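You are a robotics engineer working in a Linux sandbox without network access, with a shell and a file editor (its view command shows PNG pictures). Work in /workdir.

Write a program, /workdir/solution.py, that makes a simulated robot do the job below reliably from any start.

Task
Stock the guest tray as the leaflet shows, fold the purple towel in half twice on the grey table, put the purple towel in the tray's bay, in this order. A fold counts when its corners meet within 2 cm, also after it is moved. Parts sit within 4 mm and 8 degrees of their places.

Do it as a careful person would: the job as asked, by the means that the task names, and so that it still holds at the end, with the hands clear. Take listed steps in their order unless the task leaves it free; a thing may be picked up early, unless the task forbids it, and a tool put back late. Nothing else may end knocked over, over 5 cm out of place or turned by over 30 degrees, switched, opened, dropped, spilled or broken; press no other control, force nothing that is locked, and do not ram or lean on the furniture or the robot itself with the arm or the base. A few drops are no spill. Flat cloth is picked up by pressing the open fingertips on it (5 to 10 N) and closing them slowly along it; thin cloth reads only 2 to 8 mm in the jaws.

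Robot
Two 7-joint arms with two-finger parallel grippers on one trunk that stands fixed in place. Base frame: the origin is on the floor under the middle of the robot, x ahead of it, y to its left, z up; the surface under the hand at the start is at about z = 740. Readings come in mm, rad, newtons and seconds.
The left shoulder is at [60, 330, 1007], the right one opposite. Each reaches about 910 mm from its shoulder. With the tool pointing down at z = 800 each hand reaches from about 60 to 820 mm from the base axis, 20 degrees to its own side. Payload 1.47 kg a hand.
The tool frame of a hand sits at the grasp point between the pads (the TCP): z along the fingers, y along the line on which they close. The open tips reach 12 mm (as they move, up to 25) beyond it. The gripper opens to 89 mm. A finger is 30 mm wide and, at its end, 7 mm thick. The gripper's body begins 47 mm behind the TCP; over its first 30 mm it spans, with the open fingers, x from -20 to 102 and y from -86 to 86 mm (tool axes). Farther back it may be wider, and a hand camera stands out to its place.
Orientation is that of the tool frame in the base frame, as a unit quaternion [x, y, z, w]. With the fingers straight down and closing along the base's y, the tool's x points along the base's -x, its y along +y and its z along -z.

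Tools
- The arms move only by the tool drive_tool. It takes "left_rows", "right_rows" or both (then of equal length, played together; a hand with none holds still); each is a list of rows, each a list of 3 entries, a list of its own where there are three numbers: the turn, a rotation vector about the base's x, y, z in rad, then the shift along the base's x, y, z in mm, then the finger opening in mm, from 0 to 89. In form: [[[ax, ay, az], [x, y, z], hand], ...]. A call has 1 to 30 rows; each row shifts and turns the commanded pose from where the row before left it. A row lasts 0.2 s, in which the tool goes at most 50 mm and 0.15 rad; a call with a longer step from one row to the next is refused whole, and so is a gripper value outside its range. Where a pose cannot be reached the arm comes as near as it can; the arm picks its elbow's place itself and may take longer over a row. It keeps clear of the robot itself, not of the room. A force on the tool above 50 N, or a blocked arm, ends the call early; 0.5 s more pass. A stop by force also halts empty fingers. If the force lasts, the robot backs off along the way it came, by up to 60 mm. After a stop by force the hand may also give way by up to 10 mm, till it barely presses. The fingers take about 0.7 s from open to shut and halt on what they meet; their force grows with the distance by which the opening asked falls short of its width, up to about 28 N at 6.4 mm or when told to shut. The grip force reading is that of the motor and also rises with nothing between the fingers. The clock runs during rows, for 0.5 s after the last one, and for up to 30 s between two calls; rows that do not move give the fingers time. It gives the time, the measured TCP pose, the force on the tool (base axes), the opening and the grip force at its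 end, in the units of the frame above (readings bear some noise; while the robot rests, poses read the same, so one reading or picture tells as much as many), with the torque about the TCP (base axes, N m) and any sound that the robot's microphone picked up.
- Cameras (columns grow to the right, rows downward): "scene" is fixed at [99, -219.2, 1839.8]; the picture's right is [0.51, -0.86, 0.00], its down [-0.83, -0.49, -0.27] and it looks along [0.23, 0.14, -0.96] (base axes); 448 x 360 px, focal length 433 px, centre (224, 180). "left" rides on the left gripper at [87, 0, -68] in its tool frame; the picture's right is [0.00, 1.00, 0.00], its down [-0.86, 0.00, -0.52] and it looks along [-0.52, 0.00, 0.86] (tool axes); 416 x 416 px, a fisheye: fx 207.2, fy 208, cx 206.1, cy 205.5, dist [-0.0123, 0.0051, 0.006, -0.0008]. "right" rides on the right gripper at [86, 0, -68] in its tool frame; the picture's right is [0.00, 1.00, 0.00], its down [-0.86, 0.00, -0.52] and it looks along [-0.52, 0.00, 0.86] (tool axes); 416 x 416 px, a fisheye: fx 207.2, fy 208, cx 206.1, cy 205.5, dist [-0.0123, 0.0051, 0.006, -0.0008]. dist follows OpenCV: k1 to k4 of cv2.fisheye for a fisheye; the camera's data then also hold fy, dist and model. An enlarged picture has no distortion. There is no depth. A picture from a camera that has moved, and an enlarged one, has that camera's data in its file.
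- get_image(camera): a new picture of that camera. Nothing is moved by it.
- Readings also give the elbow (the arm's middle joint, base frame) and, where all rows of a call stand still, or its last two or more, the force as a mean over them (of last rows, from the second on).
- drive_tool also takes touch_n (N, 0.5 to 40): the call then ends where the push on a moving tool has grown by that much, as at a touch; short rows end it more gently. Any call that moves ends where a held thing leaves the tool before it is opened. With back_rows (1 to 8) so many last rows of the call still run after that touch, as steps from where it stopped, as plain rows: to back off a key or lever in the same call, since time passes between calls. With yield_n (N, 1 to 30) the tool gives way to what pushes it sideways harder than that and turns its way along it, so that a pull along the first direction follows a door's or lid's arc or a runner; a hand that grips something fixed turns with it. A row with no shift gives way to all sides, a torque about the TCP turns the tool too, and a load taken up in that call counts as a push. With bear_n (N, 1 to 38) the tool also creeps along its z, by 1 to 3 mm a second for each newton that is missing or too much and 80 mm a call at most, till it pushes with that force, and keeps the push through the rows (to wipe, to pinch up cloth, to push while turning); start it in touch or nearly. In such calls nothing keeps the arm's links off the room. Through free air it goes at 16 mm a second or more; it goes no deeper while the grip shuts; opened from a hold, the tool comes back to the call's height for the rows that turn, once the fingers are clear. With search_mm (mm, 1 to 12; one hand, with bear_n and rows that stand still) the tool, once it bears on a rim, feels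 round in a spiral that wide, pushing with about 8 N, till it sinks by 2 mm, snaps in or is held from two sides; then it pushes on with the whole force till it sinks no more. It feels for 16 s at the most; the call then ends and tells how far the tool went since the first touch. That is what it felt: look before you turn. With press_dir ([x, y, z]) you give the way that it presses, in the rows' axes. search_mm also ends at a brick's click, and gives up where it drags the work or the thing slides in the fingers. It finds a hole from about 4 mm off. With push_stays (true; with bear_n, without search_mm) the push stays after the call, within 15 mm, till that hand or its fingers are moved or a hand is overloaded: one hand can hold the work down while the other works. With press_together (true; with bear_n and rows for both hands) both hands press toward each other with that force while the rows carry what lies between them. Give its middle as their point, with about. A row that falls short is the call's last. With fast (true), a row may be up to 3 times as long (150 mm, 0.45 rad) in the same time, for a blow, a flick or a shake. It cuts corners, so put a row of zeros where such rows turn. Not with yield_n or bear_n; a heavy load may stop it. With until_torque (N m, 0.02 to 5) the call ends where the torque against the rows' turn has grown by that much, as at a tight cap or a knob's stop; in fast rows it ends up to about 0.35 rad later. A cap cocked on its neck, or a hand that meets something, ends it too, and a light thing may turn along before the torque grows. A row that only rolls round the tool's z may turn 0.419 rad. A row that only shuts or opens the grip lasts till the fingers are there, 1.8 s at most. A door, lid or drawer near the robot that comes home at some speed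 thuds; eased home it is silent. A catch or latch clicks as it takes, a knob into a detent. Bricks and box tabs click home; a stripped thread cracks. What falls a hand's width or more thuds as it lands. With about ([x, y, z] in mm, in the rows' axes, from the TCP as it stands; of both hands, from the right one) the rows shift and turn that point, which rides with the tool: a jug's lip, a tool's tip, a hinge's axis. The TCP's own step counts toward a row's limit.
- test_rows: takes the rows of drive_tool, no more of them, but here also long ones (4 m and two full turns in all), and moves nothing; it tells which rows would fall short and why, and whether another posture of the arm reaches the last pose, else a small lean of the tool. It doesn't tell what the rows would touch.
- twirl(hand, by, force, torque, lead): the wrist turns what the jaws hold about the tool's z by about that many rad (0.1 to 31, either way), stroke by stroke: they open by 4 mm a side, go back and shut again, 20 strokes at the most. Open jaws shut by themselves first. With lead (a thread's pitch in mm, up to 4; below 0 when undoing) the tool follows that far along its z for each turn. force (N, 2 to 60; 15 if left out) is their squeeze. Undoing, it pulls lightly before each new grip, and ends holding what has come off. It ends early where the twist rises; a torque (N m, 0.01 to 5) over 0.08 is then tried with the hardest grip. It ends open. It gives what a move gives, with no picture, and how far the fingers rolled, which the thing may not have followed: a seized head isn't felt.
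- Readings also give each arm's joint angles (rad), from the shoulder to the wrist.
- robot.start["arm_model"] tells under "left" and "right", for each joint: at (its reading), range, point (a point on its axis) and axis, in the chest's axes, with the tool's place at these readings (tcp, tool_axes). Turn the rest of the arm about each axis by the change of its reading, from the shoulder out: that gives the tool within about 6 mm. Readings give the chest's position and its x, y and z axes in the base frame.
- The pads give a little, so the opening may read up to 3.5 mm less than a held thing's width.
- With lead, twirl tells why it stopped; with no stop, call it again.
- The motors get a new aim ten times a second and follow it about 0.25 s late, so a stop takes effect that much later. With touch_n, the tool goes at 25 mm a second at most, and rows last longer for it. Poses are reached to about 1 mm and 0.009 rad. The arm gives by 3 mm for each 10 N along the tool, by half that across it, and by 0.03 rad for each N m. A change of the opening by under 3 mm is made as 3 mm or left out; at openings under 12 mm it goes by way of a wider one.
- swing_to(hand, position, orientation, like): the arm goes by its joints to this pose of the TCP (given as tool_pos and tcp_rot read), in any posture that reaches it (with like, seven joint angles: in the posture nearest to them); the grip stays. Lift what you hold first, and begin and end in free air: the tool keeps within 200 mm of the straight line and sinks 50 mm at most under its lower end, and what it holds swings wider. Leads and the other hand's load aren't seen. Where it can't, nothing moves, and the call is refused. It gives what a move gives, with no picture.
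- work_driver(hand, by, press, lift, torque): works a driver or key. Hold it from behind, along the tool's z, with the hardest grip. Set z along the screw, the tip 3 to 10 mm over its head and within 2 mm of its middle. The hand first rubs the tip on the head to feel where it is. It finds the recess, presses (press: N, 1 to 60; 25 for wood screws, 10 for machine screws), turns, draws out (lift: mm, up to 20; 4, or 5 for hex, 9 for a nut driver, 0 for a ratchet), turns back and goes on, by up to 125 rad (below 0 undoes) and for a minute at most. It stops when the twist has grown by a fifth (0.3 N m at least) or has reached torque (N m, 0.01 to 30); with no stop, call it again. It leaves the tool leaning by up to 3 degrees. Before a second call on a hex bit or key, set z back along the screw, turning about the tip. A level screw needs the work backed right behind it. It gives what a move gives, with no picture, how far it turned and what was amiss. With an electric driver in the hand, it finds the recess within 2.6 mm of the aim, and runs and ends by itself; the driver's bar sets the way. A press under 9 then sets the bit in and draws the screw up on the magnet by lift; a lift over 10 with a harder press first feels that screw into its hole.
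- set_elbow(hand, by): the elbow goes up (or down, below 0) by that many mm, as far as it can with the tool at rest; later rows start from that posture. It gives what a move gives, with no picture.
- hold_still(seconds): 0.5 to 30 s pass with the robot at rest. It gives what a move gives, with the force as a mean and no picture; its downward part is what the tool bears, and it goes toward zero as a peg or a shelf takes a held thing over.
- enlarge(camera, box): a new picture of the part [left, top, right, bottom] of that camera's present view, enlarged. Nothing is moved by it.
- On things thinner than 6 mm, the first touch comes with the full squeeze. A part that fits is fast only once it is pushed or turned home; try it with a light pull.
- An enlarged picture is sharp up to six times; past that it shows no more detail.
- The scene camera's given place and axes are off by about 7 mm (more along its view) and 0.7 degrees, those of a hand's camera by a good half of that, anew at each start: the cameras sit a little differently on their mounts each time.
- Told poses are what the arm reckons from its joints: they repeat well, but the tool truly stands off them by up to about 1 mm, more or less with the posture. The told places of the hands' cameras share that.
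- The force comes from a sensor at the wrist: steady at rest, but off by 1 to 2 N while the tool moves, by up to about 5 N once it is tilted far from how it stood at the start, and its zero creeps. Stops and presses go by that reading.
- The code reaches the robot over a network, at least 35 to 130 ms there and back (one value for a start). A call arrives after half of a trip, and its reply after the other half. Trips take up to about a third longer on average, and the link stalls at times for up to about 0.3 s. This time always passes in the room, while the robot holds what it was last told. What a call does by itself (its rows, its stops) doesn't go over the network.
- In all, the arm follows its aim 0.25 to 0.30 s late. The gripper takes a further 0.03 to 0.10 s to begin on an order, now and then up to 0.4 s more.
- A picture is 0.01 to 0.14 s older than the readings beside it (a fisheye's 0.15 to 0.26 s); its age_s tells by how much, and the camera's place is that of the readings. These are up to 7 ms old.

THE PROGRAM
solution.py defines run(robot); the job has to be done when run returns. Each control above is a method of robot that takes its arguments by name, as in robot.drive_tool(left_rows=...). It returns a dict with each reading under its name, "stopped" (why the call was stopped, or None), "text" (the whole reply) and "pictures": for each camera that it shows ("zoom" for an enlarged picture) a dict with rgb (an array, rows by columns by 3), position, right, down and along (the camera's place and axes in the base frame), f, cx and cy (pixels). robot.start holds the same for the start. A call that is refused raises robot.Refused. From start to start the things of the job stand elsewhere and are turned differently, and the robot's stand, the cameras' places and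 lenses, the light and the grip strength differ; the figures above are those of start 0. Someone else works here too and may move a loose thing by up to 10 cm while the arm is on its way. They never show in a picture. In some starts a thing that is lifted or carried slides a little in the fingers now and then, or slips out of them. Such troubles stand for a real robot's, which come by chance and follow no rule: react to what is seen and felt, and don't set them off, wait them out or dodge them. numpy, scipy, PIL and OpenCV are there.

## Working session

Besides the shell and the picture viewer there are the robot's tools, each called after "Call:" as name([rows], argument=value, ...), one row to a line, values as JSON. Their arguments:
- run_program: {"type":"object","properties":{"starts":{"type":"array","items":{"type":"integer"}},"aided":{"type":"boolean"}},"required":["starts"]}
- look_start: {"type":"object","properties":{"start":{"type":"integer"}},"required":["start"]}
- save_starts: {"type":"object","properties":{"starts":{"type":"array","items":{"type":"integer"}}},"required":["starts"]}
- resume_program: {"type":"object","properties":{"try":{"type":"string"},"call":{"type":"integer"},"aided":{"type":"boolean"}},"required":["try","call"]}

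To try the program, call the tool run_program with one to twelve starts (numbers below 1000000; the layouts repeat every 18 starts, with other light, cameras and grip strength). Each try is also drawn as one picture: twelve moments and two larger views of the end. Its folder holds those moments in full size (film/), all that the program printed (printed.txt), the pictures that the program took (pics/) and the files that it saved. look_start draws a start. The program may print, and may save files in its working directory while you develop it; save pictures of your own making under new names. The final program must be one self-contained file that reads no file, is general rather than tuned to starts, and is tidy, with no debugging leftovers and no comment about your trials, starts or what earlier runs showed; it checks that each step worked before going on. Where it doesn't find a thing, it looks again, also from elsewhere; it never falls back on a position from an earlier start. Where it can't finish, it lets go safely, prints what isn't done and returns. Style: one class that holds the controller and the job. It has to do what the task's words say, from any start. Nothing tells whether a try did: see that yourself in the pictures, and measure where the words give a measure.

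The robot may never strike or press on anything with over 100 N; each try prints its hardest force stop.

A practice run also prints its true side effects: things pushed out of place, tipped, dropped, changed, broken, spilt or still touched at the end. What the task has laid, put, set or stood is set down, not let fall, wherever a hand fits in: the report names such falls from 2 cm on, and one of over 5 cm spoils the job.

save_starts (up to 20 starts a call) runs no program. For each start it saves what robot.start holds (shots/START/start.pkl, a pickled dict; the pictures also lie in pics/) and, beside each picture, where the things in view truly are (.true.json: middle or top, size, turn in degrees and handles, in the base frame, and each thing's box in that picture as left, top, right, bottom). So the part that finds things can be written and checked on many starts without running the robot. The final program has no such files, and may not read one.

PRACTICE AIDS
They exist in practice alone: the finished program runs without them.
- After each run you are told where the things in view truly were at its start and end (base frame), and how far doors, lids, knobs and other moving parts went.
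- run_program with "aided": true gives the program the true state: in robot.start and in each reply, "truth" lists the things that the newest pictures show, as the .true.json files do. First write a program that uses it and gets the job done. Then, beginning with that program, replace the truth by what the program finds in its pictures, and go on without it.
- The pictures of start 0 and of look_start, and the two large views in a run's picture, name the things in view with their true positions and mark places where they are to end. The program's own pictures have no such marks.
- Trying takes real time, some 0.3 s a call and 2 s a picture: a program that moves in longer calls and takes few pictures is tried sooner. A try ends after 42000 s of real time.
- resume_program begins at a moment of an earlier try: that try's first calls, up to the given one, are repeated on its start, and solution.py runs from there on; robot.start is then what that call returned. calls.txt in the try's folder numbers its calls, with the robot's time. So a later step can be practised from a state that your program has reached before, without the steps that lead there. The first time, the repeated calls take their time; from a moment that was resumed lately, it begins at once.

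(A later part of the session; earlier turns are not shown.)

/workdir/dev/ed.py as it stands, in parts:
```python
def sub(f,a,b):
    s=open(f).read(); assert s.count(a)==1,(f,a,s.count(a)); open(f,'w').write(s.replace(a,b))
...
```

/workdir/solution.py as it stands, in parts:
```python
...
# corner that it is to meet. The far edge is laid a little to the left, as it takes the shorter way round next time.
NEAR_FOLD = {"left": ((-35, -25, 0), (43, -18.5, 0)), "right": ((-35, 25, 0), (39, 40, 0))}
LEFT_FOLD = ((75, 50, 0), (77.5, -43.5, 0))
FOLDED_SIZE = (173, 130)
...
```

```bash
cd /workdir && sed -n 1,380p src/f_job.py
```

```text
# --------------------------------------------------------------------------------------------- job

# Words by which the reasons for a stop are told apart.
TOUCH, SLIP, ANY = "as much as was asked", "left the tool", ""


class GuestTrayJob:
    """Controls the robot and does the job. A step that goes wrong raises RuntimeError."""

    def __init__(self, robot):
        self.robot = robot
        self.reading = dict(robot.start)
        self.openings = dict.fromkeys(HANDS, 89.0)
        self.cameras = {hand: SimpleNamespace(correction=np.eye(4), grey=None, lens=None) for hand in HANDS}
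        self.things = {}
        self.seats = {}
        self.seated = set()
        self.brink = None
        self.load = None
        self.failed_takes = []
        self.slides = dict.fromkeys(THICKNESS, 0)
        self.troubles = (RuntimeError, robot.Refused)

    def work(self):
        steps = [("look over the table", self.prepare), ("stock the tray", self.stock_tray),
                 ("fold the towel", self.fold_towel), ("put the towel in the bay", self.stow_towel)]
        try:
            while steps:
                steps[0][1]()
                steps.pop(0)
        except self.troubles as trouble:
            print(f"Not done: {', '.join(name for name, _ in steps)} ({trouble}).")
        for hand in HANDS:
            try:
                self.let_go(hand)
                self.park(hand)
            except self.troubles as trouble:
                print(f"The {hand} hand is not parked ({trouble}).")

    # ------------------------------------------------------------------------------------- moving

    def pose(self, hand):
        return frame(self.reading[hand + "_tool_pos"], Rotation.from_quat(self.reading[hand + "_tcp_rot"]).as_matrix())

    def width(self, hand):
        return self.reading[hand + "_gripper_width"]

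    def is_at(self, hand, pose, slack=4):
        return close_to(self.pose(hand), pose, slack)

    def rows(self, paths, opening=None, step=45, swing=0.14):
        """Rows that lead the tools together through their lists of poses."""
        rows, last = {hand: [] for hand in paths}, {hand: self.pose(hand) for hand in paths}
        for index, poses in enumerate(zip(*paths.values())):
            moves = [(turn_between(last[hand], pose), (pose - last[hand])[:3, 3]) for hand, pose in zip(paths, poses)]
            count = 1 + int((np.linalg.norm(moves, axis=2) / [swing, step]).max())
            for hand, pose, move in zip(paths, poses, moves):
                grip = self.openings[hand] if opening is None else opening[index] if np.ndim(opening) else opening
                rows[hand] += [[*(np.array(move) / count).tolist(), float(grip)]] * count
                last[hand] = pose
        return rows

    def drive(self, paths, opening=None, step=45, awaited=TOUCH, **options):
        """Play paths; tells whether an awaited stop, such as a touch, ended them."""
        rows = self.rows(paths, opening, step)
        for first in range(0, len(next(iter(rows.values()))), 30):
            chunks = {hand: each[first:first + 30] for hand, each in rows.items()}
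            self.reading = self.robot.drive_tool(**{hand + "_rows": each for hand, each in chunks.items()}, **options)
            self.openings.update({hand: each[-1][2] for hand, each in chunks.items()})
            if self.reading["stopped"]:
                if awaited in self.reading["stopped"]:
                    return True
                raise RuntimeError(self.reading["stopped"])
        return False

    def set_grip(self, hand, opening):
        self.drive({hand: [self.pose(hand)] * 2}, opening)

    def swing(self, hand, pose):
        """Go to a pose in free air by the joints, into the arm's handiest posture."""
        start = self.robot.start
        chest = frame(start["chest position"], np.transpose(start["chest axes"]))
        angles = solve_joints(start["arm_model"][hand], chest, pose, handy_joints(hand, pose))
        self.reading = self.robot.swing_to(hand=hand, position=pose[:3, 3].tolist(), like=angles.tolist(),
                                           orientation=Rotation.from_matrix(pose[:3, :3]).as_quat().tolist())
        if self.reading["stopped"]:
            raise RuntimeError(self.reading["stopped"])

    def cross(self, hand, pose):
        """Swing to a pose; if no way to it is found, to one above it, or in two goes."""
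        higher, halfway = (shifted(each, UP * 40) for each in (pose, glide(hand, self.pose(hand), pose, 2)[0]))
        for stops in ([pose], [higher], [halfway, higher]):
            with suppress(self.robot.Refused):
                for stop in stops:
                    self.swing(hand, stop)
                return
        raise RuntimeError(f"the {hand} arm finds no way across")

    def travel(self, hand, end, opening=None, slack=4):
        """Go to a pose, passing over everything unless it is close by.

        The left arm crosses by its joints, which keeps its elbow off the wall; the right one only if it must.
        """
        load = self.load if self.load and self.load.hand == hand else None
        landing = [shifted(end, UP * 6), end, end]
        if self.is_at(hand, end, max(25, slack)):
            self.drive({hand: landing}, opening)
        elif hand == "right":
            self.drive({hand: route(hand, self.pose(hand), end, load)[:-1] + landing}, opening)
        if not self.is_at(hand, end, slack):
            self.drive({hand: [raised(self.pose(hand), load, 50)]}, opening)
            self.cross(hand, raised(end, load, 50))
            self.drive({hand: landing})
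        if not self.is_at(hand, end, slack):
            raise RuntimeError(f"the {hand} arm falls short")

    def station(self, x, y, angle, z):
        """A pose above the table, with room left between the arm and the wall."""
        limit = self.things["walls"].pose[1, 3] - 130 if "walls" in self.things else 300
        return pointing_down((x, min(y, limit), z), np.radians(angle))

    def park(self, hand):
        pose = self.station(*PARKING[hand], 1040)
        if not self.is_at(hand, pose, 30):
            self.travel(hand, pose, 89)

    def use(self, hand):
        """Get the other hand out of this one's way."""
        self.park(HANDS[hand == "left"])

    def let_go(self, hand):
        """Set down what a hand still holds, open it and lift it clear."""
        if self.openings[hand] < self.width(hand) - 2:
            pose = self.pose(hand)
            self.drive({hand: [shifted(pose, UP * min(0, TABLE + 27 - pose[2, 3]))]}, step=3, awaited=ANY, touch_n=3)
            self.set_grip(hand, min(89, self.width(hand) + 12))
        if self.load and self.load.hand == hand:
            name, below, self.load = self.load.name, self.pose(hand) @ self.load.hold, None
            if name in PARTS:
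                self.things[name].pose = levelled(name, below, self.others(name))
        self.drive({hand: [raised(self.pose(hand))]}, step=25)

    def can_do(self, plan, poses, margin=0):
        """Whether the arm reaches some poses in turn and keeps off the leaflet, the walls and the other hand."""
        path, last = [], self.pose(plan.hand)
        for pose in poses:
            path, last = path + route(plan.hand, last, pose, plan), pose
        points = np.concatenate([np.r_[outward(pose, gripper_points(50)), forearm_points(pose)] for pose in path])
        rows = self.rows({plan.hand: path}, step=999, swing=9)[plan.hand]
        other = self.pose(HANDS[plan.hand == "left"])
        return (gaps(points, [self.things["leaflet"], self.things["walls"]]).min() > -margin
                and np.linalg.norm((points - other[:3, 3])[:, :2], axis=1).min() > 70 - margin
                and "every row is in reach" in self.robot.test_rows(**{plan.hand + "_rows": rows})["text"])

    # ------------------------------------------------------------------------------------ looking

    def look(self, hand, thing=None, margin=15):
        """A wide view from a hand, or one enlarged round a thing."""
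        camera, tool = self.cameras[hand], self.pose(hand)
        if thing is None:
            reply = self.robot.get_image(camera=hand)
        else:
            pixels = project(SimpleNamespace(**{**vars(camera.lens), "tool": tool}),
                             outward(thing.pose, box_corners(thing.shape.half + [margin, margin, 0])))
            half = np.clip(np.ptp(pixels, axis=0).max() / 2, 36, 150)
            middle = np.clip((pixels.min(0) + pixels.max(0)) / 2, half, len(camera.lens.room) - half)
            reply = self.robot.enlarge(camera=hand, box=[int(edge) for edge in (*(middle - half), *(middle + half))])
        view = make_view(next(iter(reply["pictures"].values())), camera, tool, self.width(hand))
        camera.lens = camera.lens or view
        if self.load and self.load.name == "bundle":
            view.room *= cv2.dilate(colour_map(view, "towel"), np.ones((9, 9))) < 0.5
        return view

    def others(self, name):
        return [thing for thing in self.things.values() if thing.name != name]

    def note(self, thing):
        """Take note of where a thing is; what sits in the tray goes with it, or is struck off if it has left."""
        if thing.name == "tray" and self.seated:
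            move = thing.pose @ inverse(self.things["tray"].pose)
            for name in self.seated:
                self.things[name].pose = move @ self.things[name].pose
        if thing.name in self.seated and not self.sits(thing):
            self.seated.remove(thing.name)
        self.things[thing.name] = thing

    def survey(self):
        """Wide views of the whole table, by hand."""
        views = {hand: [] for hand in HANDS}
        for stations in zip(*SURVEY.values()):
            for hand, station in zip(HANDS, stations):
                self.travel(hand, self.station(*station, 935), 89, 10)
            for hand in HANDS:
                views[hand].append(self.look(hand))
        return views

    def look_around(self, hand, place, close=()):
        """Wide views of a place from three sides, and enlarged ones of some things."""
        offset = place[:2] - SHOULDERS[hand][:2]
        x, y = SHOULDERS[hand][:2] + unit(offset) * np.clip(np.linalg.norm(offset), 300, 600)
        views = []
        for swivel in np.array([80, 0, -80]) * (1 if posture(hand, self.pose(hand))[1] > 0 else -1):
            pose = self.station(min(x, 500), y, np.degrees(heading(offset)) + swivel, 950)
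            self.travel(hand, raised(pose, self.load), None if self.load else 89, 50)
            views += [self.look(hand, thing) for thing in (None, *close)]
        return views

    def search(self, name, hand):
        """Find a thing again: round where it was, and if that leaves doubt all over the table."""
        pose, others = self.things[name].pose, self.others(name)
        hints = [pose, self.seat(name)] if name in self.seats else [pose]
        if not self.load and abs(pose[1, 3] - 20) > 130:
            hand = "left" if pose[1, 3] > 0 else "right"
        self.use(hand)
        views = self.look_around(hand, pose[:3, 3])
        thing = find(name, views, (pose[:2, 3], 170), others, hints)
        if thing.rating < PLAIN and not self.load:
            thing = best_of([thing, find(name, sum(self.survey().values(), []), TABLE_ZONE, others, hints)])
        elif name in PARTS and not beside(self.things["tray"], thing.pose[:3, 3], 0):
            self.measure_tray(hand, "tray", views, SURE)
        if thing.rating < SURE:
            raise RuntimeError(f"the {name} is not to be seen")
        self.note(thing)

    def prepare(self):
        """Bring the arms into a handy posture, true the cameras and find everything."""
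        self.cross("right", pointing_down((400, -380, 1000), 0))
        self.cross("left", pointing_down((400, 290, 1000), -np.pi / 2))
        self.note(find_walls([self.look("left")]))
        views = self.survey()
        for hand in HANDS:
            calibrate_on_fingers(views[hand])
        everywhere = views["left"] + views["right"]
        self.note(find_walls(views["left"]))
        for name in ("tray", *ROUND, "soap", "dish", "rack", "board"):
            hand, zone = ("right", TRAY_ZONE) if name == "tray" else ("left", PARTS_ZONE)
            thing = find(name, views[hand], zone, self.others(name))
            if thing.rating < SURE:
                thing = best_of([thing, find(name, everywhere, TABLE_ZONE, self.others(name))])
            self.note(thing)
            if thing.rating < SURE:
                self.search(name, hand)
            if name == "tray":
                self.note(find_leaflet(everywhere, self.things["tray"]))
        for hand, names in (("right", ["tray"]), ("left", [*ROUND, "soap", "rack"])):
            fit([self.things[name] for name in names], views[hand], list(self.things.values()), (2, 1.5, 1),
                LEVEL_DOUBT if hand == "right" else FREE_DOUBT, camera=self.cameras[hand])
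        self.brink = find_brink(everywhere)
        self.seats = find_seats(self.things["tray"], views["right"])
        self.note(find_towel(everywhere, 6) or make_thing("towel", frame([*TABLE_ZONE[0], TABLE])))
        for name in PARTS:
            thing = refit_resting(name, self.things[name].pose, views["left"], self.others(name))
            if thing.rating > SURE:
                self.note(thing)

    # ----------------------------------------------------------------------------------- stocking

    def stock_tray(self):
        for _ in range(3):
            for name in PARTS:
                self.stock(name)
            self.inspect()
            if self.seated == set(PARTS):
                return
        raise RuntimeError(f"out of place: {', '.join(set(PARTS) - self.seated)}")

    def stock(self, name):
        """Bring a part into its seat, by way of a free spot where the right hand can't do it at once."""
        last, hand, moving, lost = "it does not sit right", "right", name, False
        for attempt in range(11):
            plan = None
            try:
                if lost:
                    self.let_go(hand)
                    self.search(moving, hand)
                if name in self.seated or self.sits(self.things[name], min(1 + attempt / 15, LENIENCE)):
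                    return self.seated.add(name)
                moving, lost = name, False
                plan = self.plan(name, True) or self.plan_room(name)
                hand, moving = plan.hand, plan.name
                if self.pick(plan):
                    if not (plan.direct and self.put(True)):
                        self.put(False)
                    self.check(hand, moving)
            except self.troubles as trouble:
                if lost and "not to be seen" in str(last):
                    raise
                last, lost = trouble, True
                self.failed_takes += [plan.take] if plan else []
        if lost or name not in self.seated:
            raise RuntimeError(f"the {name} is not in its place: {last}")

    def inspect(self):
        """Look at the stocked tray from three sides, strike off what has left its seat and give the views."""
        self.use("right")
        views = self.look_around("right", self.things["tray"].pose[:3, 3], [self.things["soap"]])
        tray = refit("tray", self.things["tray"].pose, views, self.others("tray"))
        if tray.rating > SURE:
            self.note(tray)
        else:
            self.search("tray", "right")
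        for name in ("soap", *ROUND):
            thing = refit_expected(name, self.seat(name), views, self.others(name), [np.eye(4)])
            if thing.rating < SURE or not self.sits(thing, LENIENCE):
                self.search(name, "right")
        return views

    def seat(self, name):
        return self.things["tray"].pose @ self.seats[name]

    def sits(self, thing, lenience=1.0):
        return (misfit(thing.name, thing.pose, self.seat(thing.name)) <= lenience * PLAY[thing.name]).all()

    def plan(self, name, to_seat, shunned=()):
        """The best way to take a part and to set it down in its seat or at a free spot, or None."""
        others, shunned = self.others(name), [*shunned, (self.things[name].pose, 50)]
        takes = [take for hand in HANDS for take in takings(hand, self.things[name], others, self.failed_takes)[:10]]
        plans = [plan for take in takes if to_seat and take.hand == "right"
                 for plan in placings(take, self.seat(name), others, True)[:2]]
        spots = free_spots(self.things[name], others, shunned)
        for spot in spots or [None]:
            if spot is not None:
                plans += [plan for take in takes for plan in placings(take, spot, others, False)[:1]]
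            for plan in sorted(plans, key=lambda plan: plan.cost)[:20]:
                self.use(plan.hand)
                if self.can_do(plan, [plan.take, plan.put]):
                    plan.spots = spots
                    return plan
            plans = []
        return None

    def plan_room(self, name):
        """A plan to move away a loose part that keeps the hands from another."""
        thing = self.things[name]
        apart = {other: np.linalg.norm((self.things[other].pose - thing.pose)[:2, 3])
                 for other in set(PARTS) - self.seated - {name}}
        for other in sorted(apart, key=apart.get):
            plan = apart[other] < 140 and self.plan(other, False, [(thing.pose, 150)])
            if plan:
                return plan
        raise RuntimeError("no way to take it")

    def pick(self, plan):
        """Take a part after a close look; tells whether it still lay as the plan supposed."""
        hand, name = plan.hand, plan.name
        self.travel(hand, shifted(backed(plan.take, 20), UP * 40), plan.width + plan.slack)
        before = self.things[name]
        thing = refit_resting(name, before.pose, [self.look(hand, before)], self.others(name))
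        if thing.rating < SURE:
            raise RuntimeError(f"the {name} is gone")
        self.note(thing)
        take = nearest_turn(name, thing.pose, before.pose) @ inverse(plan.hold)
        if (misfit(name, thing.pose, before.pose) > (6, 6, 0.14)).any():
            return False
        self.drive({hand: [shifted(backed(take, 20), UP * 20)]})
        if self.drive({hand: [backed(take, 20), take]}, step=4, touch_n=5) and not self.is_at(hand, take):
            raise RuntimeError(f"the fingers met something at the {name}")
        self.set_grip(hand, plan.width - 10)
        if not self.feels(plan):
            raise RuntimeError(f"the {name} is not between the fingers")
        self.load, self.seated = plan, self.seated - {name}
        self.drive({hand: [shifted(self.pose(hand), UP * 25)]}, step=12)
        return True

    def feels(self, plan):
        """Whether the shut jaws read the width of the part that they should hold."""
        return abs(self.width(plan.hand) - plan.width + 1) <= 4

    def measure_load(self, with_tray):
        """See how the held part sits in the fingers and, from the same place, where the tray is."""
        load, tool = self.load, self.pose(self.load.hand)
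        expected = make_thing(load.name, tool @ load.hold)
        views = [self.look(load.hand, expected, 25)]
        thing = refit_held(load.name, expected.pose, views, self.others(load.name), tool)
        if thing.rating < SURE and not self.feels(load):
            raise RuntimeError(f"the {load.name} has left the hand")
        self.note(thing if thing.rating > SURE else expected)
        load.hold = inverse(tool) @ self.things[load.name].pose
```

```bash
cd /workdir && sed -n 381,700p src/f_job.py
```

```text
        if with_tray:
            self.measure_tray(load.hand, "deck", views)

    def measure_tray(self, hand, outline, views, plain=0.5):
        """See from here where the tray is; if that is in doubt, look from elsewhere too."""
        here, views = self.pose(hand), views + [self.look(hand)]
        seen = refit(outline, self.things["tray"].pose, views, self.others("tray"))
        if seen.rating < plain:
            self.search("tray", hand)
            self.travel(hand, here)
            seen = refit(outline, self.things["tray"].pose, views, self.others("tray"))
        if seen.rating > SURE:
            self.note(SimpleNamespace(**{**vars(self.things["tray"]), "pose": seen.pose, "rating": seen.rating}))

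    def put(self, direct):
        """Lower the held part into its seat, or else at a free spot; tells whether it went down."""
        load, name, hand = self.load, self.load.name, self.load.hand
        entry = 18 if direct and name in ("rack", *ROUND) else 6
        for _ in range(6):
            load.take, others = self.pose(hand), self.others(name)
            places = [self.seat(name)] if direct else load.spots
            plan = next((plan for place in places for plan in placings(load, place, others, direct)[:6]
                         if self.can_do(plan, [plan.put], 12)), None)
            if not plan:
                break
            self.travel(hand, shifted(plan.put, UP * (entry + 14)))
            self.measure_load(direct)
            goal = nearest_turn(name, self.seat(name) if direct else plan.goal, self.things[name].pose)
            sideways, _, angle = misfit(name, self.things[name].pose, goal)
            if sideways < 5 and angle < 0.12 and self.lower(goal, entry, direct):
                return True
        if not direct:
            raise RuntimeError(f"no room to set the {name} down")
        return False

    def lower(self, goal, entry, direct):
        """Lower the held part to a goal until it touches, and let go if it is down."""
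        load, hand = self.load, self.load.hand
        put = goal @ inverse(load.hold)
        tips = outward(put, gripper_points(round(load.width)))[:, 2].min()
        drop = max(0, TABLE + TIP_FLOOR.get(load.name, 0) * direct - tips)
        limit = put[2, 3] + drop + (3 if direct and load.name == "dish" else 7)
        snug = direct and load.name in ("dish", *ROUND)
        for nudge in NUDGES if snug else NUDGES[:1]:
            aim = shifted(put, turn(UP * heading(put[:3, 1])) @ nudge)
            above, below = shifted(aim, UP * (entry + 5)), shifted(aim, UP * (drop or -2 - 4 * (not direct)))
            for _ in range(2):
                if not self.is_at(hand, above, 0.8):
                    self.drive({hand: [above, above]}, step=10)
            self.drive({hand: [below]}, step=1.5, touch_n=3.5)
            if snug and self.pose(hand)[2, 3] > limit:
                self.drive({hand: [shifted(below, -UP * 2)]}, step=1, touch_n=7)
            if self.pose(hand)[2, 3] <= limit:
                break
            self.drive({hand: [above]}, step=10)
        else:
            return False
        self.set_grip(hand, load.width + load.slack / 2)
        self.load, self.things[load.name].pose = None, goal
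        self.seated |= {load.name} if direct else set()
        self.drive({hand: [backed(self.pose(hand), 20), shifted(backed(self.pose(hand), 20), UP * 40)]}, step=15)
        return True

    def check(self, hand, name):
        """Look at a part that was set down, and at the tray if it is to sit there."""
        self.set_grip(hand, 89)
        views = [self.look(hand, self.things[name], 25)]
        if name in self.seated:
            self.measure_tray(hand, "deck", views)
        pose = self.things[name].pose
        tilts = [pose @ frame(UP * 4, turn(lean)) @ inverse(pose)
                 for lean in ([0, 0, 0], [0.2, 0, 0], [-0.2, 0, 0], [0, 0.15, 0], [0, -0.15, 0])]
        thing = refit_expected(name, pose, views, self.others(name), tilts)
        if thing.rating < SURE:
            raise RuntimeError(f"the {name} is not where it was set down")
        self.note(thing)

    # -------------------------------------------------------------------------------------- towel

    def look_at_towel(self):
        """Find the towel from both sides, and tell how many times it is folded."""
        for _ in range(3):
            pose = self.things["towel"].pose
            x, y = np.clip(pose[:2, 3], (340, -250), (500, 200))
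            for hand, side in sorted(zip(HANDS, (1, -1)), key=lambda pair: pair[1] * (self.pose(pair[0])[1, 3] - y)):
                self.travel(hand, self.station(x, y + 105 * side, 90 * side, 935), 89, 30)
            views = [self.look(hand) for hand in HANDS]
            towel = find_towel(views, 5) or find_towel(sum(self.survey().values(), []), 5)
            if not towel:
                raise RuntimeError("the towel is not to be seen")
            shares = towel.size / (2 * SHAPES["towel"].half[:2])
            folds = int((shares < 0.75).sum())
            towel = find_towel(views, 5 + 4 * folds) or towel
            for near, view in enumerate(views):
                side = find_towel([view], 5 + 4 * folds)
                if side and np.linalg.norm(side.corners[near] - towel.corners[near]) < 18:
                    towel.corners[near] = side.corners[near]
            if folds:
                # Its white stripe may lie along the crease, so the middle is reckoned from the near edge.
                towel.pose[:2, 3] = (towel.corners[:2].mean(0) + towel.pose[:3, 0] * SHAPES["towel"].half[0] / 2)[:2]
            self.note(towel)
            if np.linalg.norm((towel.pose - pose)[:2, 3]) < 40:
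                break
        return folds

    def fold_towel(self):
        last = "it does not lie right"
        for _ in range(12):
            try:
                folds = self.look_at_towel()
                if folds == 2:
                    if np.abs(self.things["towel"].size - FOLDED_SIZE).max() > 15:
                        print("Not done well: the towel is folded twice, but its corners do not meet.")
                    return
                (self.fold_left if folds else self.fold_near)()
            except self.troubles as trouble:
                last = trouble
                for hand in HANDS:
                    self.let_go(hand)
        raise RuntimeError(f"the towel is not folded: {last}")

    def slide_towel(self, spot, layers):
        """Press lightly on the towel and slide it to a spot with more room, if there is one; tells whether it did."""
        towel, others, opening = self.things["towel"], self.others("towel"), 50 if layers == 1 else 0
        if spot is None or self.slides[layers] >= 3:
            return False
        self.slides[layers] += 1
        way = inward(towel.pose, spot[:3, 3])[:2]
        lead = way / max(15, np.abs(way).max()) * (towel.size / 2 - 60)
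        point = outward(towel.pose, [*lead, min(THICKNESS[layers], 22) + fingertip(opening)])
        move = spot @ inverse(towel.pose)
        options = [(hand, pointing_down(point, yaw)) for hand in HANDS for yaw in np.arange(4) * np.pi / 2]
        hand, start = min(options, key=lambda option: 3 * (layers > 1 and option[0] == "left") + sum(
            strain(option[0], pose) + crowding(pose, opening, others) for pose in (option[1], move @ option[1])))
        self.use(hand)
        self.travel(hand, start, opening)
        self.drive({hand: [start] * 5 + [move @ start] * 2}, step=8, bear_n=4)
        self.drive({hand: [shifted(self.pose(hand), UP * 40)]}, step=20)
        towel.pose = spot
        return True

    def make_room(self, tool, opening, layers):
        """Slide the folded towel if the right hand lacks room at a pose on it; tells whether it did."""
        spot = room_spot(self.things["towel"], tool, opening, self.others("towel"), self.brink)
        return self.slide_towel(spot, layers)

    def fingertip_place(self, hand, direction):
        """Where the fingertip is that is foremost along a direction."""
        pose, width = self.pose(hand), self.width(hand)
        return outward(pose, [0, np.sign(pose[:3, 1] @ direction) * width / 2, fingertip(width)])

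    def pinch(self, grips, direction, opening, lean, layers):
        """Press on the towel with one finger, and sweep a ridge up against it with the other, along a direction.

        grips gives for each hand the first finger's place and its camera's side.
        """
        openings = [opening] * 7 + closing(opening)
        paths = {hand: [pinching(at_height(place, THICKNESS[layers]), direction, side, lean, max(each, 8))
                        for each in openings] for hand, (place, side) in grips.items()}
        self.approach({hand: path[0] for hand, path in paths.items()}, opening, layers)
        self.drive(paths, openings, bear_n=7)
        self.check_hold(grips, layers)

    def scoop(self, hand, place, direction, side):
        """Press on the folded towel with one finger, and sweep its corners up with the other along the table."""
        start = pinching(at_height(place, THICKNESS[4]), direction, side, 0.12, SCOOP_OPENING)
        self.approach({hand: start}, SCOOP_OPENING, 4)
        self.drive({hand: [start] * 10}, bear_n=9, push_stays=True)
        tip = self.fingertip_place(hand, direction)
        openings = [SCOOP_OPENING] * 4 + closing(SCOOP_OPENING)
        leans = np.arcsin(np.clip(tip[2] - TABLE - 2, 8, 20) / np.maximum(openings, 60))
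        self.drive({hand: [pinching(tip, direction, side, lean, max(each, 8)) for lean, each in zip(leans, openings)]},
                   openings, bear_n=9)
        self.check_hold([hand], 4)

    def approach(self, poses, opening, layers):
        """Bring the open fingers down to the towel, and see that it still lies where it did."""
        for hand, pose in poses.items():
            self.travel(hand, shifted(pose, UP * 50), opening)
        self.drive({hand: [pose] * 2 for hand, pose in poses.items()}, step=20)
        views = [self.look(hand) for hand in poses]
        if towel_misfit(self.things["towel"], views, THICKNESS[layers] + 5) > {1: 160, 2: 100, 4: 300}[layers]:
            raise RuntimeError("the towel has moved")

    def check_hold(self, hands, layers):
        if min(self.width(hand) for hand in hands) < HELD[layers]:
            raise RuntimeError("the towel is not between the fingers")

    def release(self, sides, direction, lean, opening, floor, comb=28):
        """Open the jaws back from their foremost fingers, above a floor, and comb the held edge over with those."""
        paths = {}
        openings = np.arange(opening, max(self.width(hand) for hand in sides) + 3, -5.5)[::-1]
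        for hand, side in sides.items():
            tip = self.fingertip_place(hand, direction)
            paths[hand] = [pinching([*tip[:2], max(tip[2], TABLE + floor + (each + 7) * np.sin(lean))],
                                    direction, side, lean, each) for each in openings]
        if self.drive(paths, openings, awaited=SLIP):
            self.drive({hand: path[-1:] * 3 for hand, path in paths.items()}, opening, step=15)
        self.drive({hand: [shifted(path[-1], UP * up - direction * comb) for up in (2, 90)]
                    for hand, path in paths.items()}, step=20)

    def turn_over(self, ends, direction, leans, rise):
        """Lead the pinched edge in an arc to where each hand's end and camera's side are given."""
        paths = {}
        for hand, (end, side) in ends.items():
            start = backed(self.pose(hand), -fingertip(0))[:3, 3]
            paths[hand] = [pinching(start + (end - start) * (1 - np.cos(angle)) / 2 + UP * rise * np.sin(angle),
                                    direction, side, np.interp(angle, (0, np.pi), leans))
                           for angle in np.linspace(0, np.pi, 11)[1:]]
        # The last stretch is a call of its own, so that the elbows can make way for it.
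        for stretch in (slice(8), slice(8, None)):
            self.drive({hand: path[stretch] for hand, path in paths.items()}, step=30)

    def fold_near(self):
        """Lay the far edge on the near one with both hands, unless room has to be made for that first."""
        towel = self.things["towel"]
        if self.slide_towel(towel_spot(towel, self.others("towel"), self.brink), 1):
            return
        axes, ahead, grips, ends = towel.pose[:3, :3], towel.pose[:3, 0], {}, {}
        for hand, side, near, far in zip(HANDS, (-1, 1), towel.corners, towel.corners[::-1]):
            grips[hand] = (far + axes @ NEAR_FOLD[hand][0], side)
            ends[hand] = (at_height(near + axes @ NEAR_FOLD[hand][1], 17), side)
        self.pinch(grips, -ahead, 45, 0, 1)
        self.turn_over(ends, -ahead, (0, -0.1), 95)
        self.check_hold(HANDS, 1)
        self.release({"left": 1, "right": -1}, ahead, 0.1, 47, 7)
        towel.pose = shifted(towel.pose, -ahead * towel.size[0] / 4)

    def fold_left(self):
        """Lay the right edge on the left one, unless room has to be made for that first."""
        towel, hand = self.things["towel"], "right"
        near_left, near_right = towel.corners[:2]
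        left = unit(near_left - near_right)
        axes = np.c_[np.cross(left, UP), left, UP]
        place, end = near_right + axes @ LEFT_FOLD[0], near_left + axes @ LEFT_FOLD[1]
        if self.make_room(pinching(at_height(place, 6), left, -1, 0.1, 60), 60, 2):
            return
        self.use(hand)
        self.pinch({hand: (place, -1)}, left, 60, 0.1, 2)
        self.turn_over({hand: (at_height(end, 30), -1)}, left, (0.1, -0.3), 70)
        self.check_hold([hand], 2)
        self.release({hand: 1}, -left, 0.3, 68, 14)
        towel.pose = shifted(towel.pose, left * 62)

    def stow_towel(self):
        last = "it does not lie in the bay"
        for _ in range(3):
            try:
                self.carry_towel()
            except self.troubles as trouble:
                last = trouble
                self.let_go("right")
            towel = find_towel(self.inspect(), 22)
            off = np.abs(inward(self.things["tray"].pose, towel.pose[:3, 3]) - BAY)[:2] if towel else np.inf
            if np.all(off < (45, 55)):
                self.note(towel)
                return self.stock_tray() if self.seated != set(PARTS) else None
            if np.all(off < 110):
                break
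            self.fold_towel()
        raise RuntimeError(f"the towel is not stowed: {last}")

    def carry_towel(self):
        """Scoop up the folded towel by its four corners, and trail it into the bay."""
        hand, others = "right", [thing for thing in self.others("towel") if thing.name != "tray"]
        while True:
            towel = self.things["towel"]
            place, direction = towel.corners[0] + towel.pose[:3, :3] @ SCOOP, towel.pose[:3, :3] @ DIAGONAL
            tool = pinching(at_height(place, 12), direction, -1, 0.12, SCOOP_OPENING)
            if not self.make_room(tool, SCOOP_OPENING, 4):
                break
            self.look_at_towel()

        def cost(side, way):
            path, _ = laying(self.things["tray"].pose, side, way)
            poses = [pinching(at_height(place, 30), direction, side, CARRYING_LEAN), *path]
            # Its spine should not hang over the bottles.
            return sum(strain(hand, pose) / 3 + crowding(pose, 55, others) for pose in poses) + 0.5 * way

        side, way = min(product((-1, 1), repeat=2), key=lambda option: cost(*option))
        self.use(hand)
        self.scoop(hand, place, direction, side)
        self.load = SimpleNamespace(name="bundle", hand=hand, hold=frame(UP * 100))
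        self.drive({hand: [shifted(self.pose(hand), direction * out + UP * up) for out, up in LIFTING]}, step=20)
        self.travel(hand, raised(laying(self.things["tray"].pose, side, way)[0][0], self.load))
        self.check_hold([hand], 4)
        self.measure_tray(hand, "tray", [], 0.42)
        path, direction = laying(self.things["tray"].pose, side, way)
        self.travel(hand, raised(path[0], self.load))
        self.drive({hand: path + path[-1:]}, step=15)
        self.load = None
        self.release({hand: side}, direction, 0.15, 55, 13, 0)


def run(robot):
    GuestTrayJob(robot).work()
```

```bash
cd /workdir && cp -r src src_v14 && tail -60 runs/066_start45/out.txt | cut -c1-220; cat dev/t49.py | head -60; ls runs/066_start45
```

```text
    stretch 174
  !! TROUBLE RuntimeError('the towel has moved')
 let_go left [t189 c133 cpu3]
 let_go right [t190 c134 cpu3]
 look_at_towel  [t192 c135 cpu3]
  swing left [t193 c136 cpu3]
    pic36 towel [468.4 -25.9 740. ] yaw -1 r0.94 size [348.1 247.1] err [[1, -4], [3, 0], [4, -1], [-2, -1]]
 fold_near  [t199 c141 cpu3]
    SLIDE 1 [-9.4 -2.1]
  pinch 45 0 1 [t199 c141 cpu3]
   swing left [t200 c142 cpu3]
    stretch 150
    hold [(4.3, 28.1, 769), (4.3, 27.7, 768)]
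    hold [(4.3, 28.1, 781), (4.3, 28.6, 781)]
  release 47 7 [t217 c151 cpu3]
 look_at_towel  [t222 c153 cpu3]
  swing left [t225 c155 cpu3]
    pic40 towel [387.2 -25.  740. ] yaw -5 r0.93 size [148.7 252.8] c0 err [4.6 6.2] HALF left [10.  7. 14.] right [-2. 20. 14.] top 37
 fold_left  [t228 c159 cpu3]
  swing left [t229 c160 cpu3]
  pinch 60 2 [t233 c162 cpu3]
    stretch 24
    hold [(7.9, 15.9, 771)]
    hold [(7.9, 16.3, 798)]
  release 68 14 [t247 c168 cpu3]
 look_at_towel  [t252 c170 cpu3]
  swing left [t257 c172 cpu3]
    pic43 towel [396.8  57.  740. ] yaw -8 r0.89 size [165.6 124.2] c0 err [13.  23.6]   0,  0, 3  12, 25,13   9, 16,20  13, 17,30 top 57 SPREAD 28 at [309. 107.] -7deg
carry_towel  [t261 c176 cpu3]
    SLIDE 4 [  0. -80.]
 swing left [t262 c177 cpu4]
 swing right [t274 c181 cpu4]
  !! TROUBLE RuntimeError('the right arm falls short')
Traceback (most recent call last):
  File "solution.py", line 1915, in run
    elif CFG.get('towel'): job.quick()
                           ~~~~~~~~~^^
  File "solution.py", line 1844, in quick
    R={n:s.things.pop(n) for n in ROUND}; s.note(find_towel(views['left']+views['right'],6)); s.fold_towel(); s.things.update(R); s.carry_towel()
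                                                                                                                                  ~~~~~~~~~~~~~^^
  File "solution.py", line 1892, in g
    try: return f(s,*a,**k)
                ~^^^^^^^^^^
  File "solution.py", line 1724, in carry_towel
    if not self.make_room(tool, SCOOP_OPENING, 4):
           ~~~~~~~~~~~~~~^^^^^^^^^^^^^^^^^^^^^^^^
  File "solution.py", line 1599, in make_room
    return self.slide_towel(spot, layers)
           ~~~~~~~~~~~~~~~~^^^^^^^^^^^^^^
  File "solution.py", line 1830, in slide_towel
    return super().slide_towel(spot,n)
           ~~~~~~~~~~~~~~~~~~~^^^^^^^^
  File "solution.py", line 1590, in slide_towel
    self.travel(hand, start, opening)
    ~~~~~~~~~~~^^^^^^^^^^^^^^^^^^^^^^
  File "solution.py", line 1191, in travel
    raise RuntimeError(f"the {hand} arm falls short")
RuntimeError: the right arm falls short

END t277 calls 183 pics 44 cpu 4 left bulges 464 469
import sys; sys.path.insert(0,'/workdir/dev')
from fin import *
from scipy.optimize import minimize
D=load(['063','064']); H=np.array([d[1] for d in D]); F=np.array([d[3] for d in D]); Pp=np.array([d[2] for d in D])
X=np.c_[np.ones(len(D)),H-H.mean(0)]
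for name,y in(('c3a',F[:,0,0]),('c3b',F[:,0,1]),('c2-c1 a',F[:,1,0]-F[:,2,0]),('c2-c1 b',F[:,1,1]-F[:,2,1]),('c1a',F[:,2,0]),('c1b',F[:,2,1])):
    c=np.linalg.solve(X.T@X+np.diag([0,8,8,8,8]),X.T@y); print(name,c.round(2).tolist(),'res %.1f sd %.1f'%((X@c-y).std(),y.std()))
rng=np.random.default_rng(0); Z=rng.multivariate_normal(np.zeros(12),np.cov(np.c_[F.reshape(-1,6),Pp.reshape(-1,6)].T)*1.2,20000)
def risk(d):
    s,ma,mb,ra=d; delta=np.array([[0.4*s,1.0*s],[ma-0.5*s+ra,mb-0.4*s],[ma,mb+0.35*s]])
    out=0
    for M,z in((F,Z[:,:6]),(Pp,Z[:,6:])):
        P=np.concatenate([np.zeros((len(z),1,2)),M.mean(0)+delta+z.reshape(-1,3,2)],1); out=np.maximum(out,np.linalg.norm(P[:,:,None]-P[:,None],axis=3).max((1,2)))
    return out
for d in((0,0,0,0),(1,0,0,0),(2,0,0,0),(3,0,0,0),(2,0,0,-2),(3,0,0,-2),(2,1,0,-2),(2,0,-1,-2),(2,0,1,-2)): r=risk(d); print(d,r.mean().round(1),(r>20).mean())
o=minimize(lambda d:np.mean(1/(1+np.exp(-(risk(d)-20)/0.7))),[2,0,0,-1],method='Nelder-Mead'); print(o.x,(risk(o.x)>20).mean())
calls.txt
film
film.png
joints.txt
notes.pkl
out.txt
pics
printed.txt
solution.py
views.pkl
```

```bash
cd /workdir && head -30 runs/066_start45/out.txt | cut -c1-240; grep -n -i "force" runs/066_start45/calls.txt | cut -c1-200 | head; cat runs/066_start45/printed.txt | tail -5 | cut -c1-300; tail -12 runs/066_start45/calls.txt | cut -c1-300
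```

```text
CFG {'towel': 1}
swing right [t0 c0 cpu0]
swing left [t3 c1 cpu0]
    pic0 walls [500. 576. 740.] yaw 0 r0.00 
swing left [t7 c4 cpu0]
swing left [t14 c10 cpu0]
swing left [t21 c16 cpu1]
swing left [t29 c22 cpu1]
swing left [t38 c28 cpu1]
swing left [t44 c34 cpu1]
    pic12 towel [474.1  -1.3 740. ] yaw -7 r0.96 size [346.9 244. ] err [[-1, -5], [2, 1], [4, 0], [1, -2]]
fold_towel  [t50 c39 cpu1]
 look_at_towel  [t50 c39 cpu1]
  swing left [t52 c41 cpu1]
    pic14 towel [473.8  -1.1 740. ] yaw -7 r0.96 size [349.2 243.3] err [[-4, -6], [2, 2], [4, -1], [2, -1]]
 fold_near  [t55 c45 cpu1]
    SLIDE 1 [-14.8 -26.9]
  swing left [t61 c47 cpu1]
 look_at_towel  [t69 c51 cpu1]
  swing left [t70 c52 cpu1]
    pic16 towel [467.  -22.3 740. ] yaw -2 r0.95 size [348.1 248.9] err [[-1, -7], [1, 2], [3, -1], [0, -1]]
 fold_near  [t77 c57 cpu1]
    SLIDE 1 [-8.  -5.7]
  swing left [t83 c59 cpu2]
      stop: stopped in row 6 (left hand): the force on the tool passed its limit a
  !! TROUBLE RuntimeError('stopped in row 6 (left hand): the force on the tool passed its limit at 66 N (the readings are from after the stop); the commanded pose is now the measured one')
 let_go left [t87 c61 cpu2]
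 let_go right [t88 c62 cpu2]
 look_at_towel  [t89 c63 cpu2]
  swing left [t91 c64 cpu2]
CRASH
172 257.3 s drive_tool
173 259.7 s swing_to
174 260.9 s drive_tool
175 261.0 s get_image
176 261.1 s get_image
177 262.2 s drive_tool
178 264.6 s swing_to
179 265.8 s drive_tool
180 273.0 s drive_tool
181 274.4 s drive_tool
182 275.4 s swing_to
183 277.2 s drive_tool
```

View /workdir/runs/066_start45/film.png

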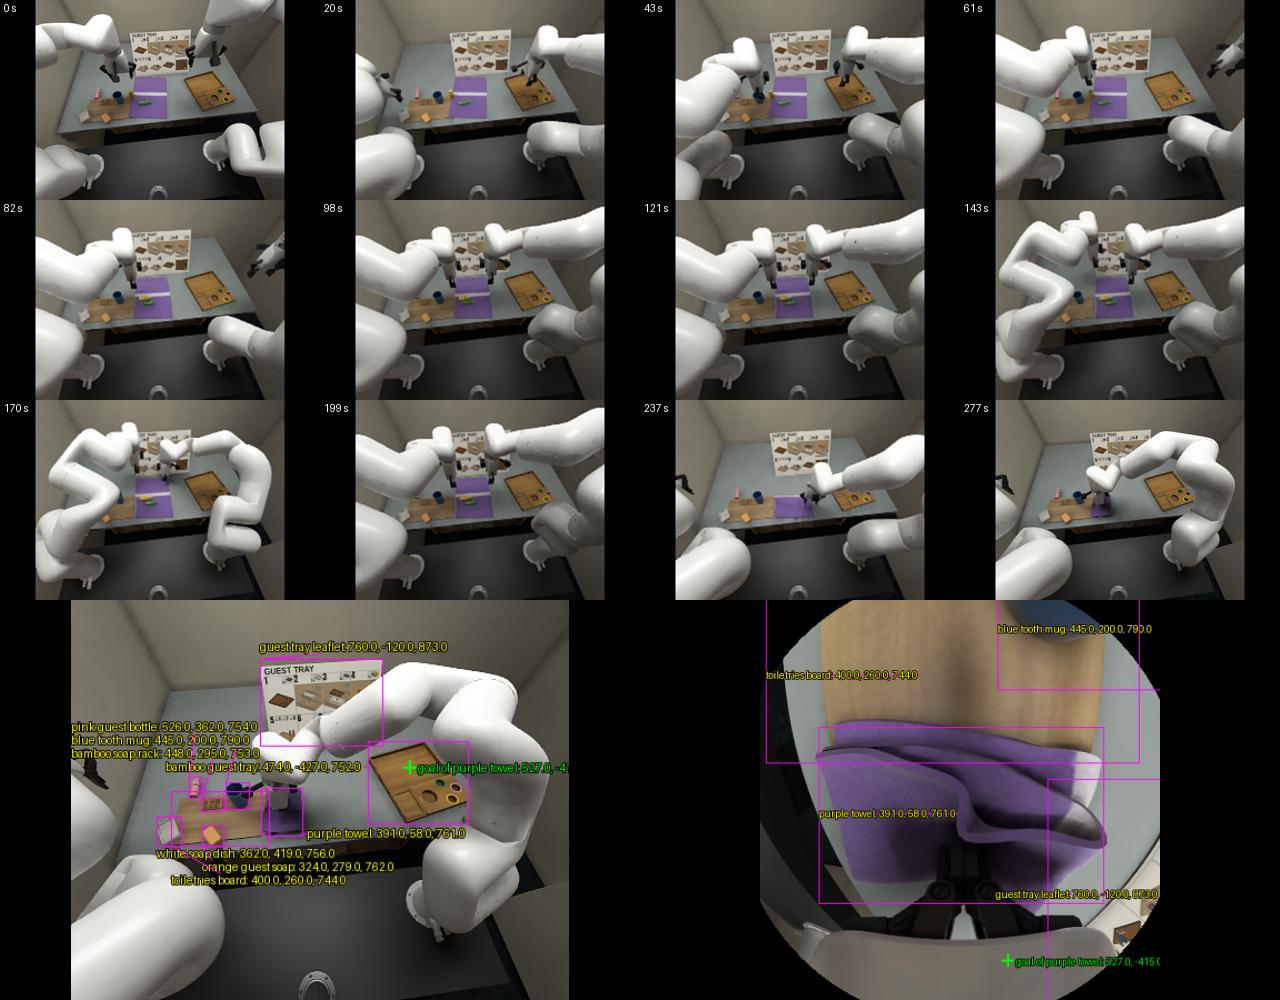

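```bash
cd /workdir && python3 - <<'E'
exec(open('/workdir/dev/ed.py').read())
sub(P,'(43, -18.5, 0)), "right": ((-35, 25, 0), (39, 40, 0))}','(43, -19, 0)), "right": ((-35, 25, 0), (40, 39.5, 0))}')
sub(P,'(77.5, -43.5, 0)','(77, -44.5, 0)')
E
grep -n "_FOLD =" src/d_plan.py; python3 -c "import mk; mk.mk()"; python3 -m py_compile solution.py && echo ok
```

```text
1920 solution.py
[]
ok
Traceback (most recent call last):
  File "<stdin>", line 2, in <module>
  File "<string>", line 2, in sub
AssertionError: ('/workdir/src/d_plan.py', '(43, -18.5, 0)), "right": ((-35, 25, 0), (39, 40, 0))}', 0)
```

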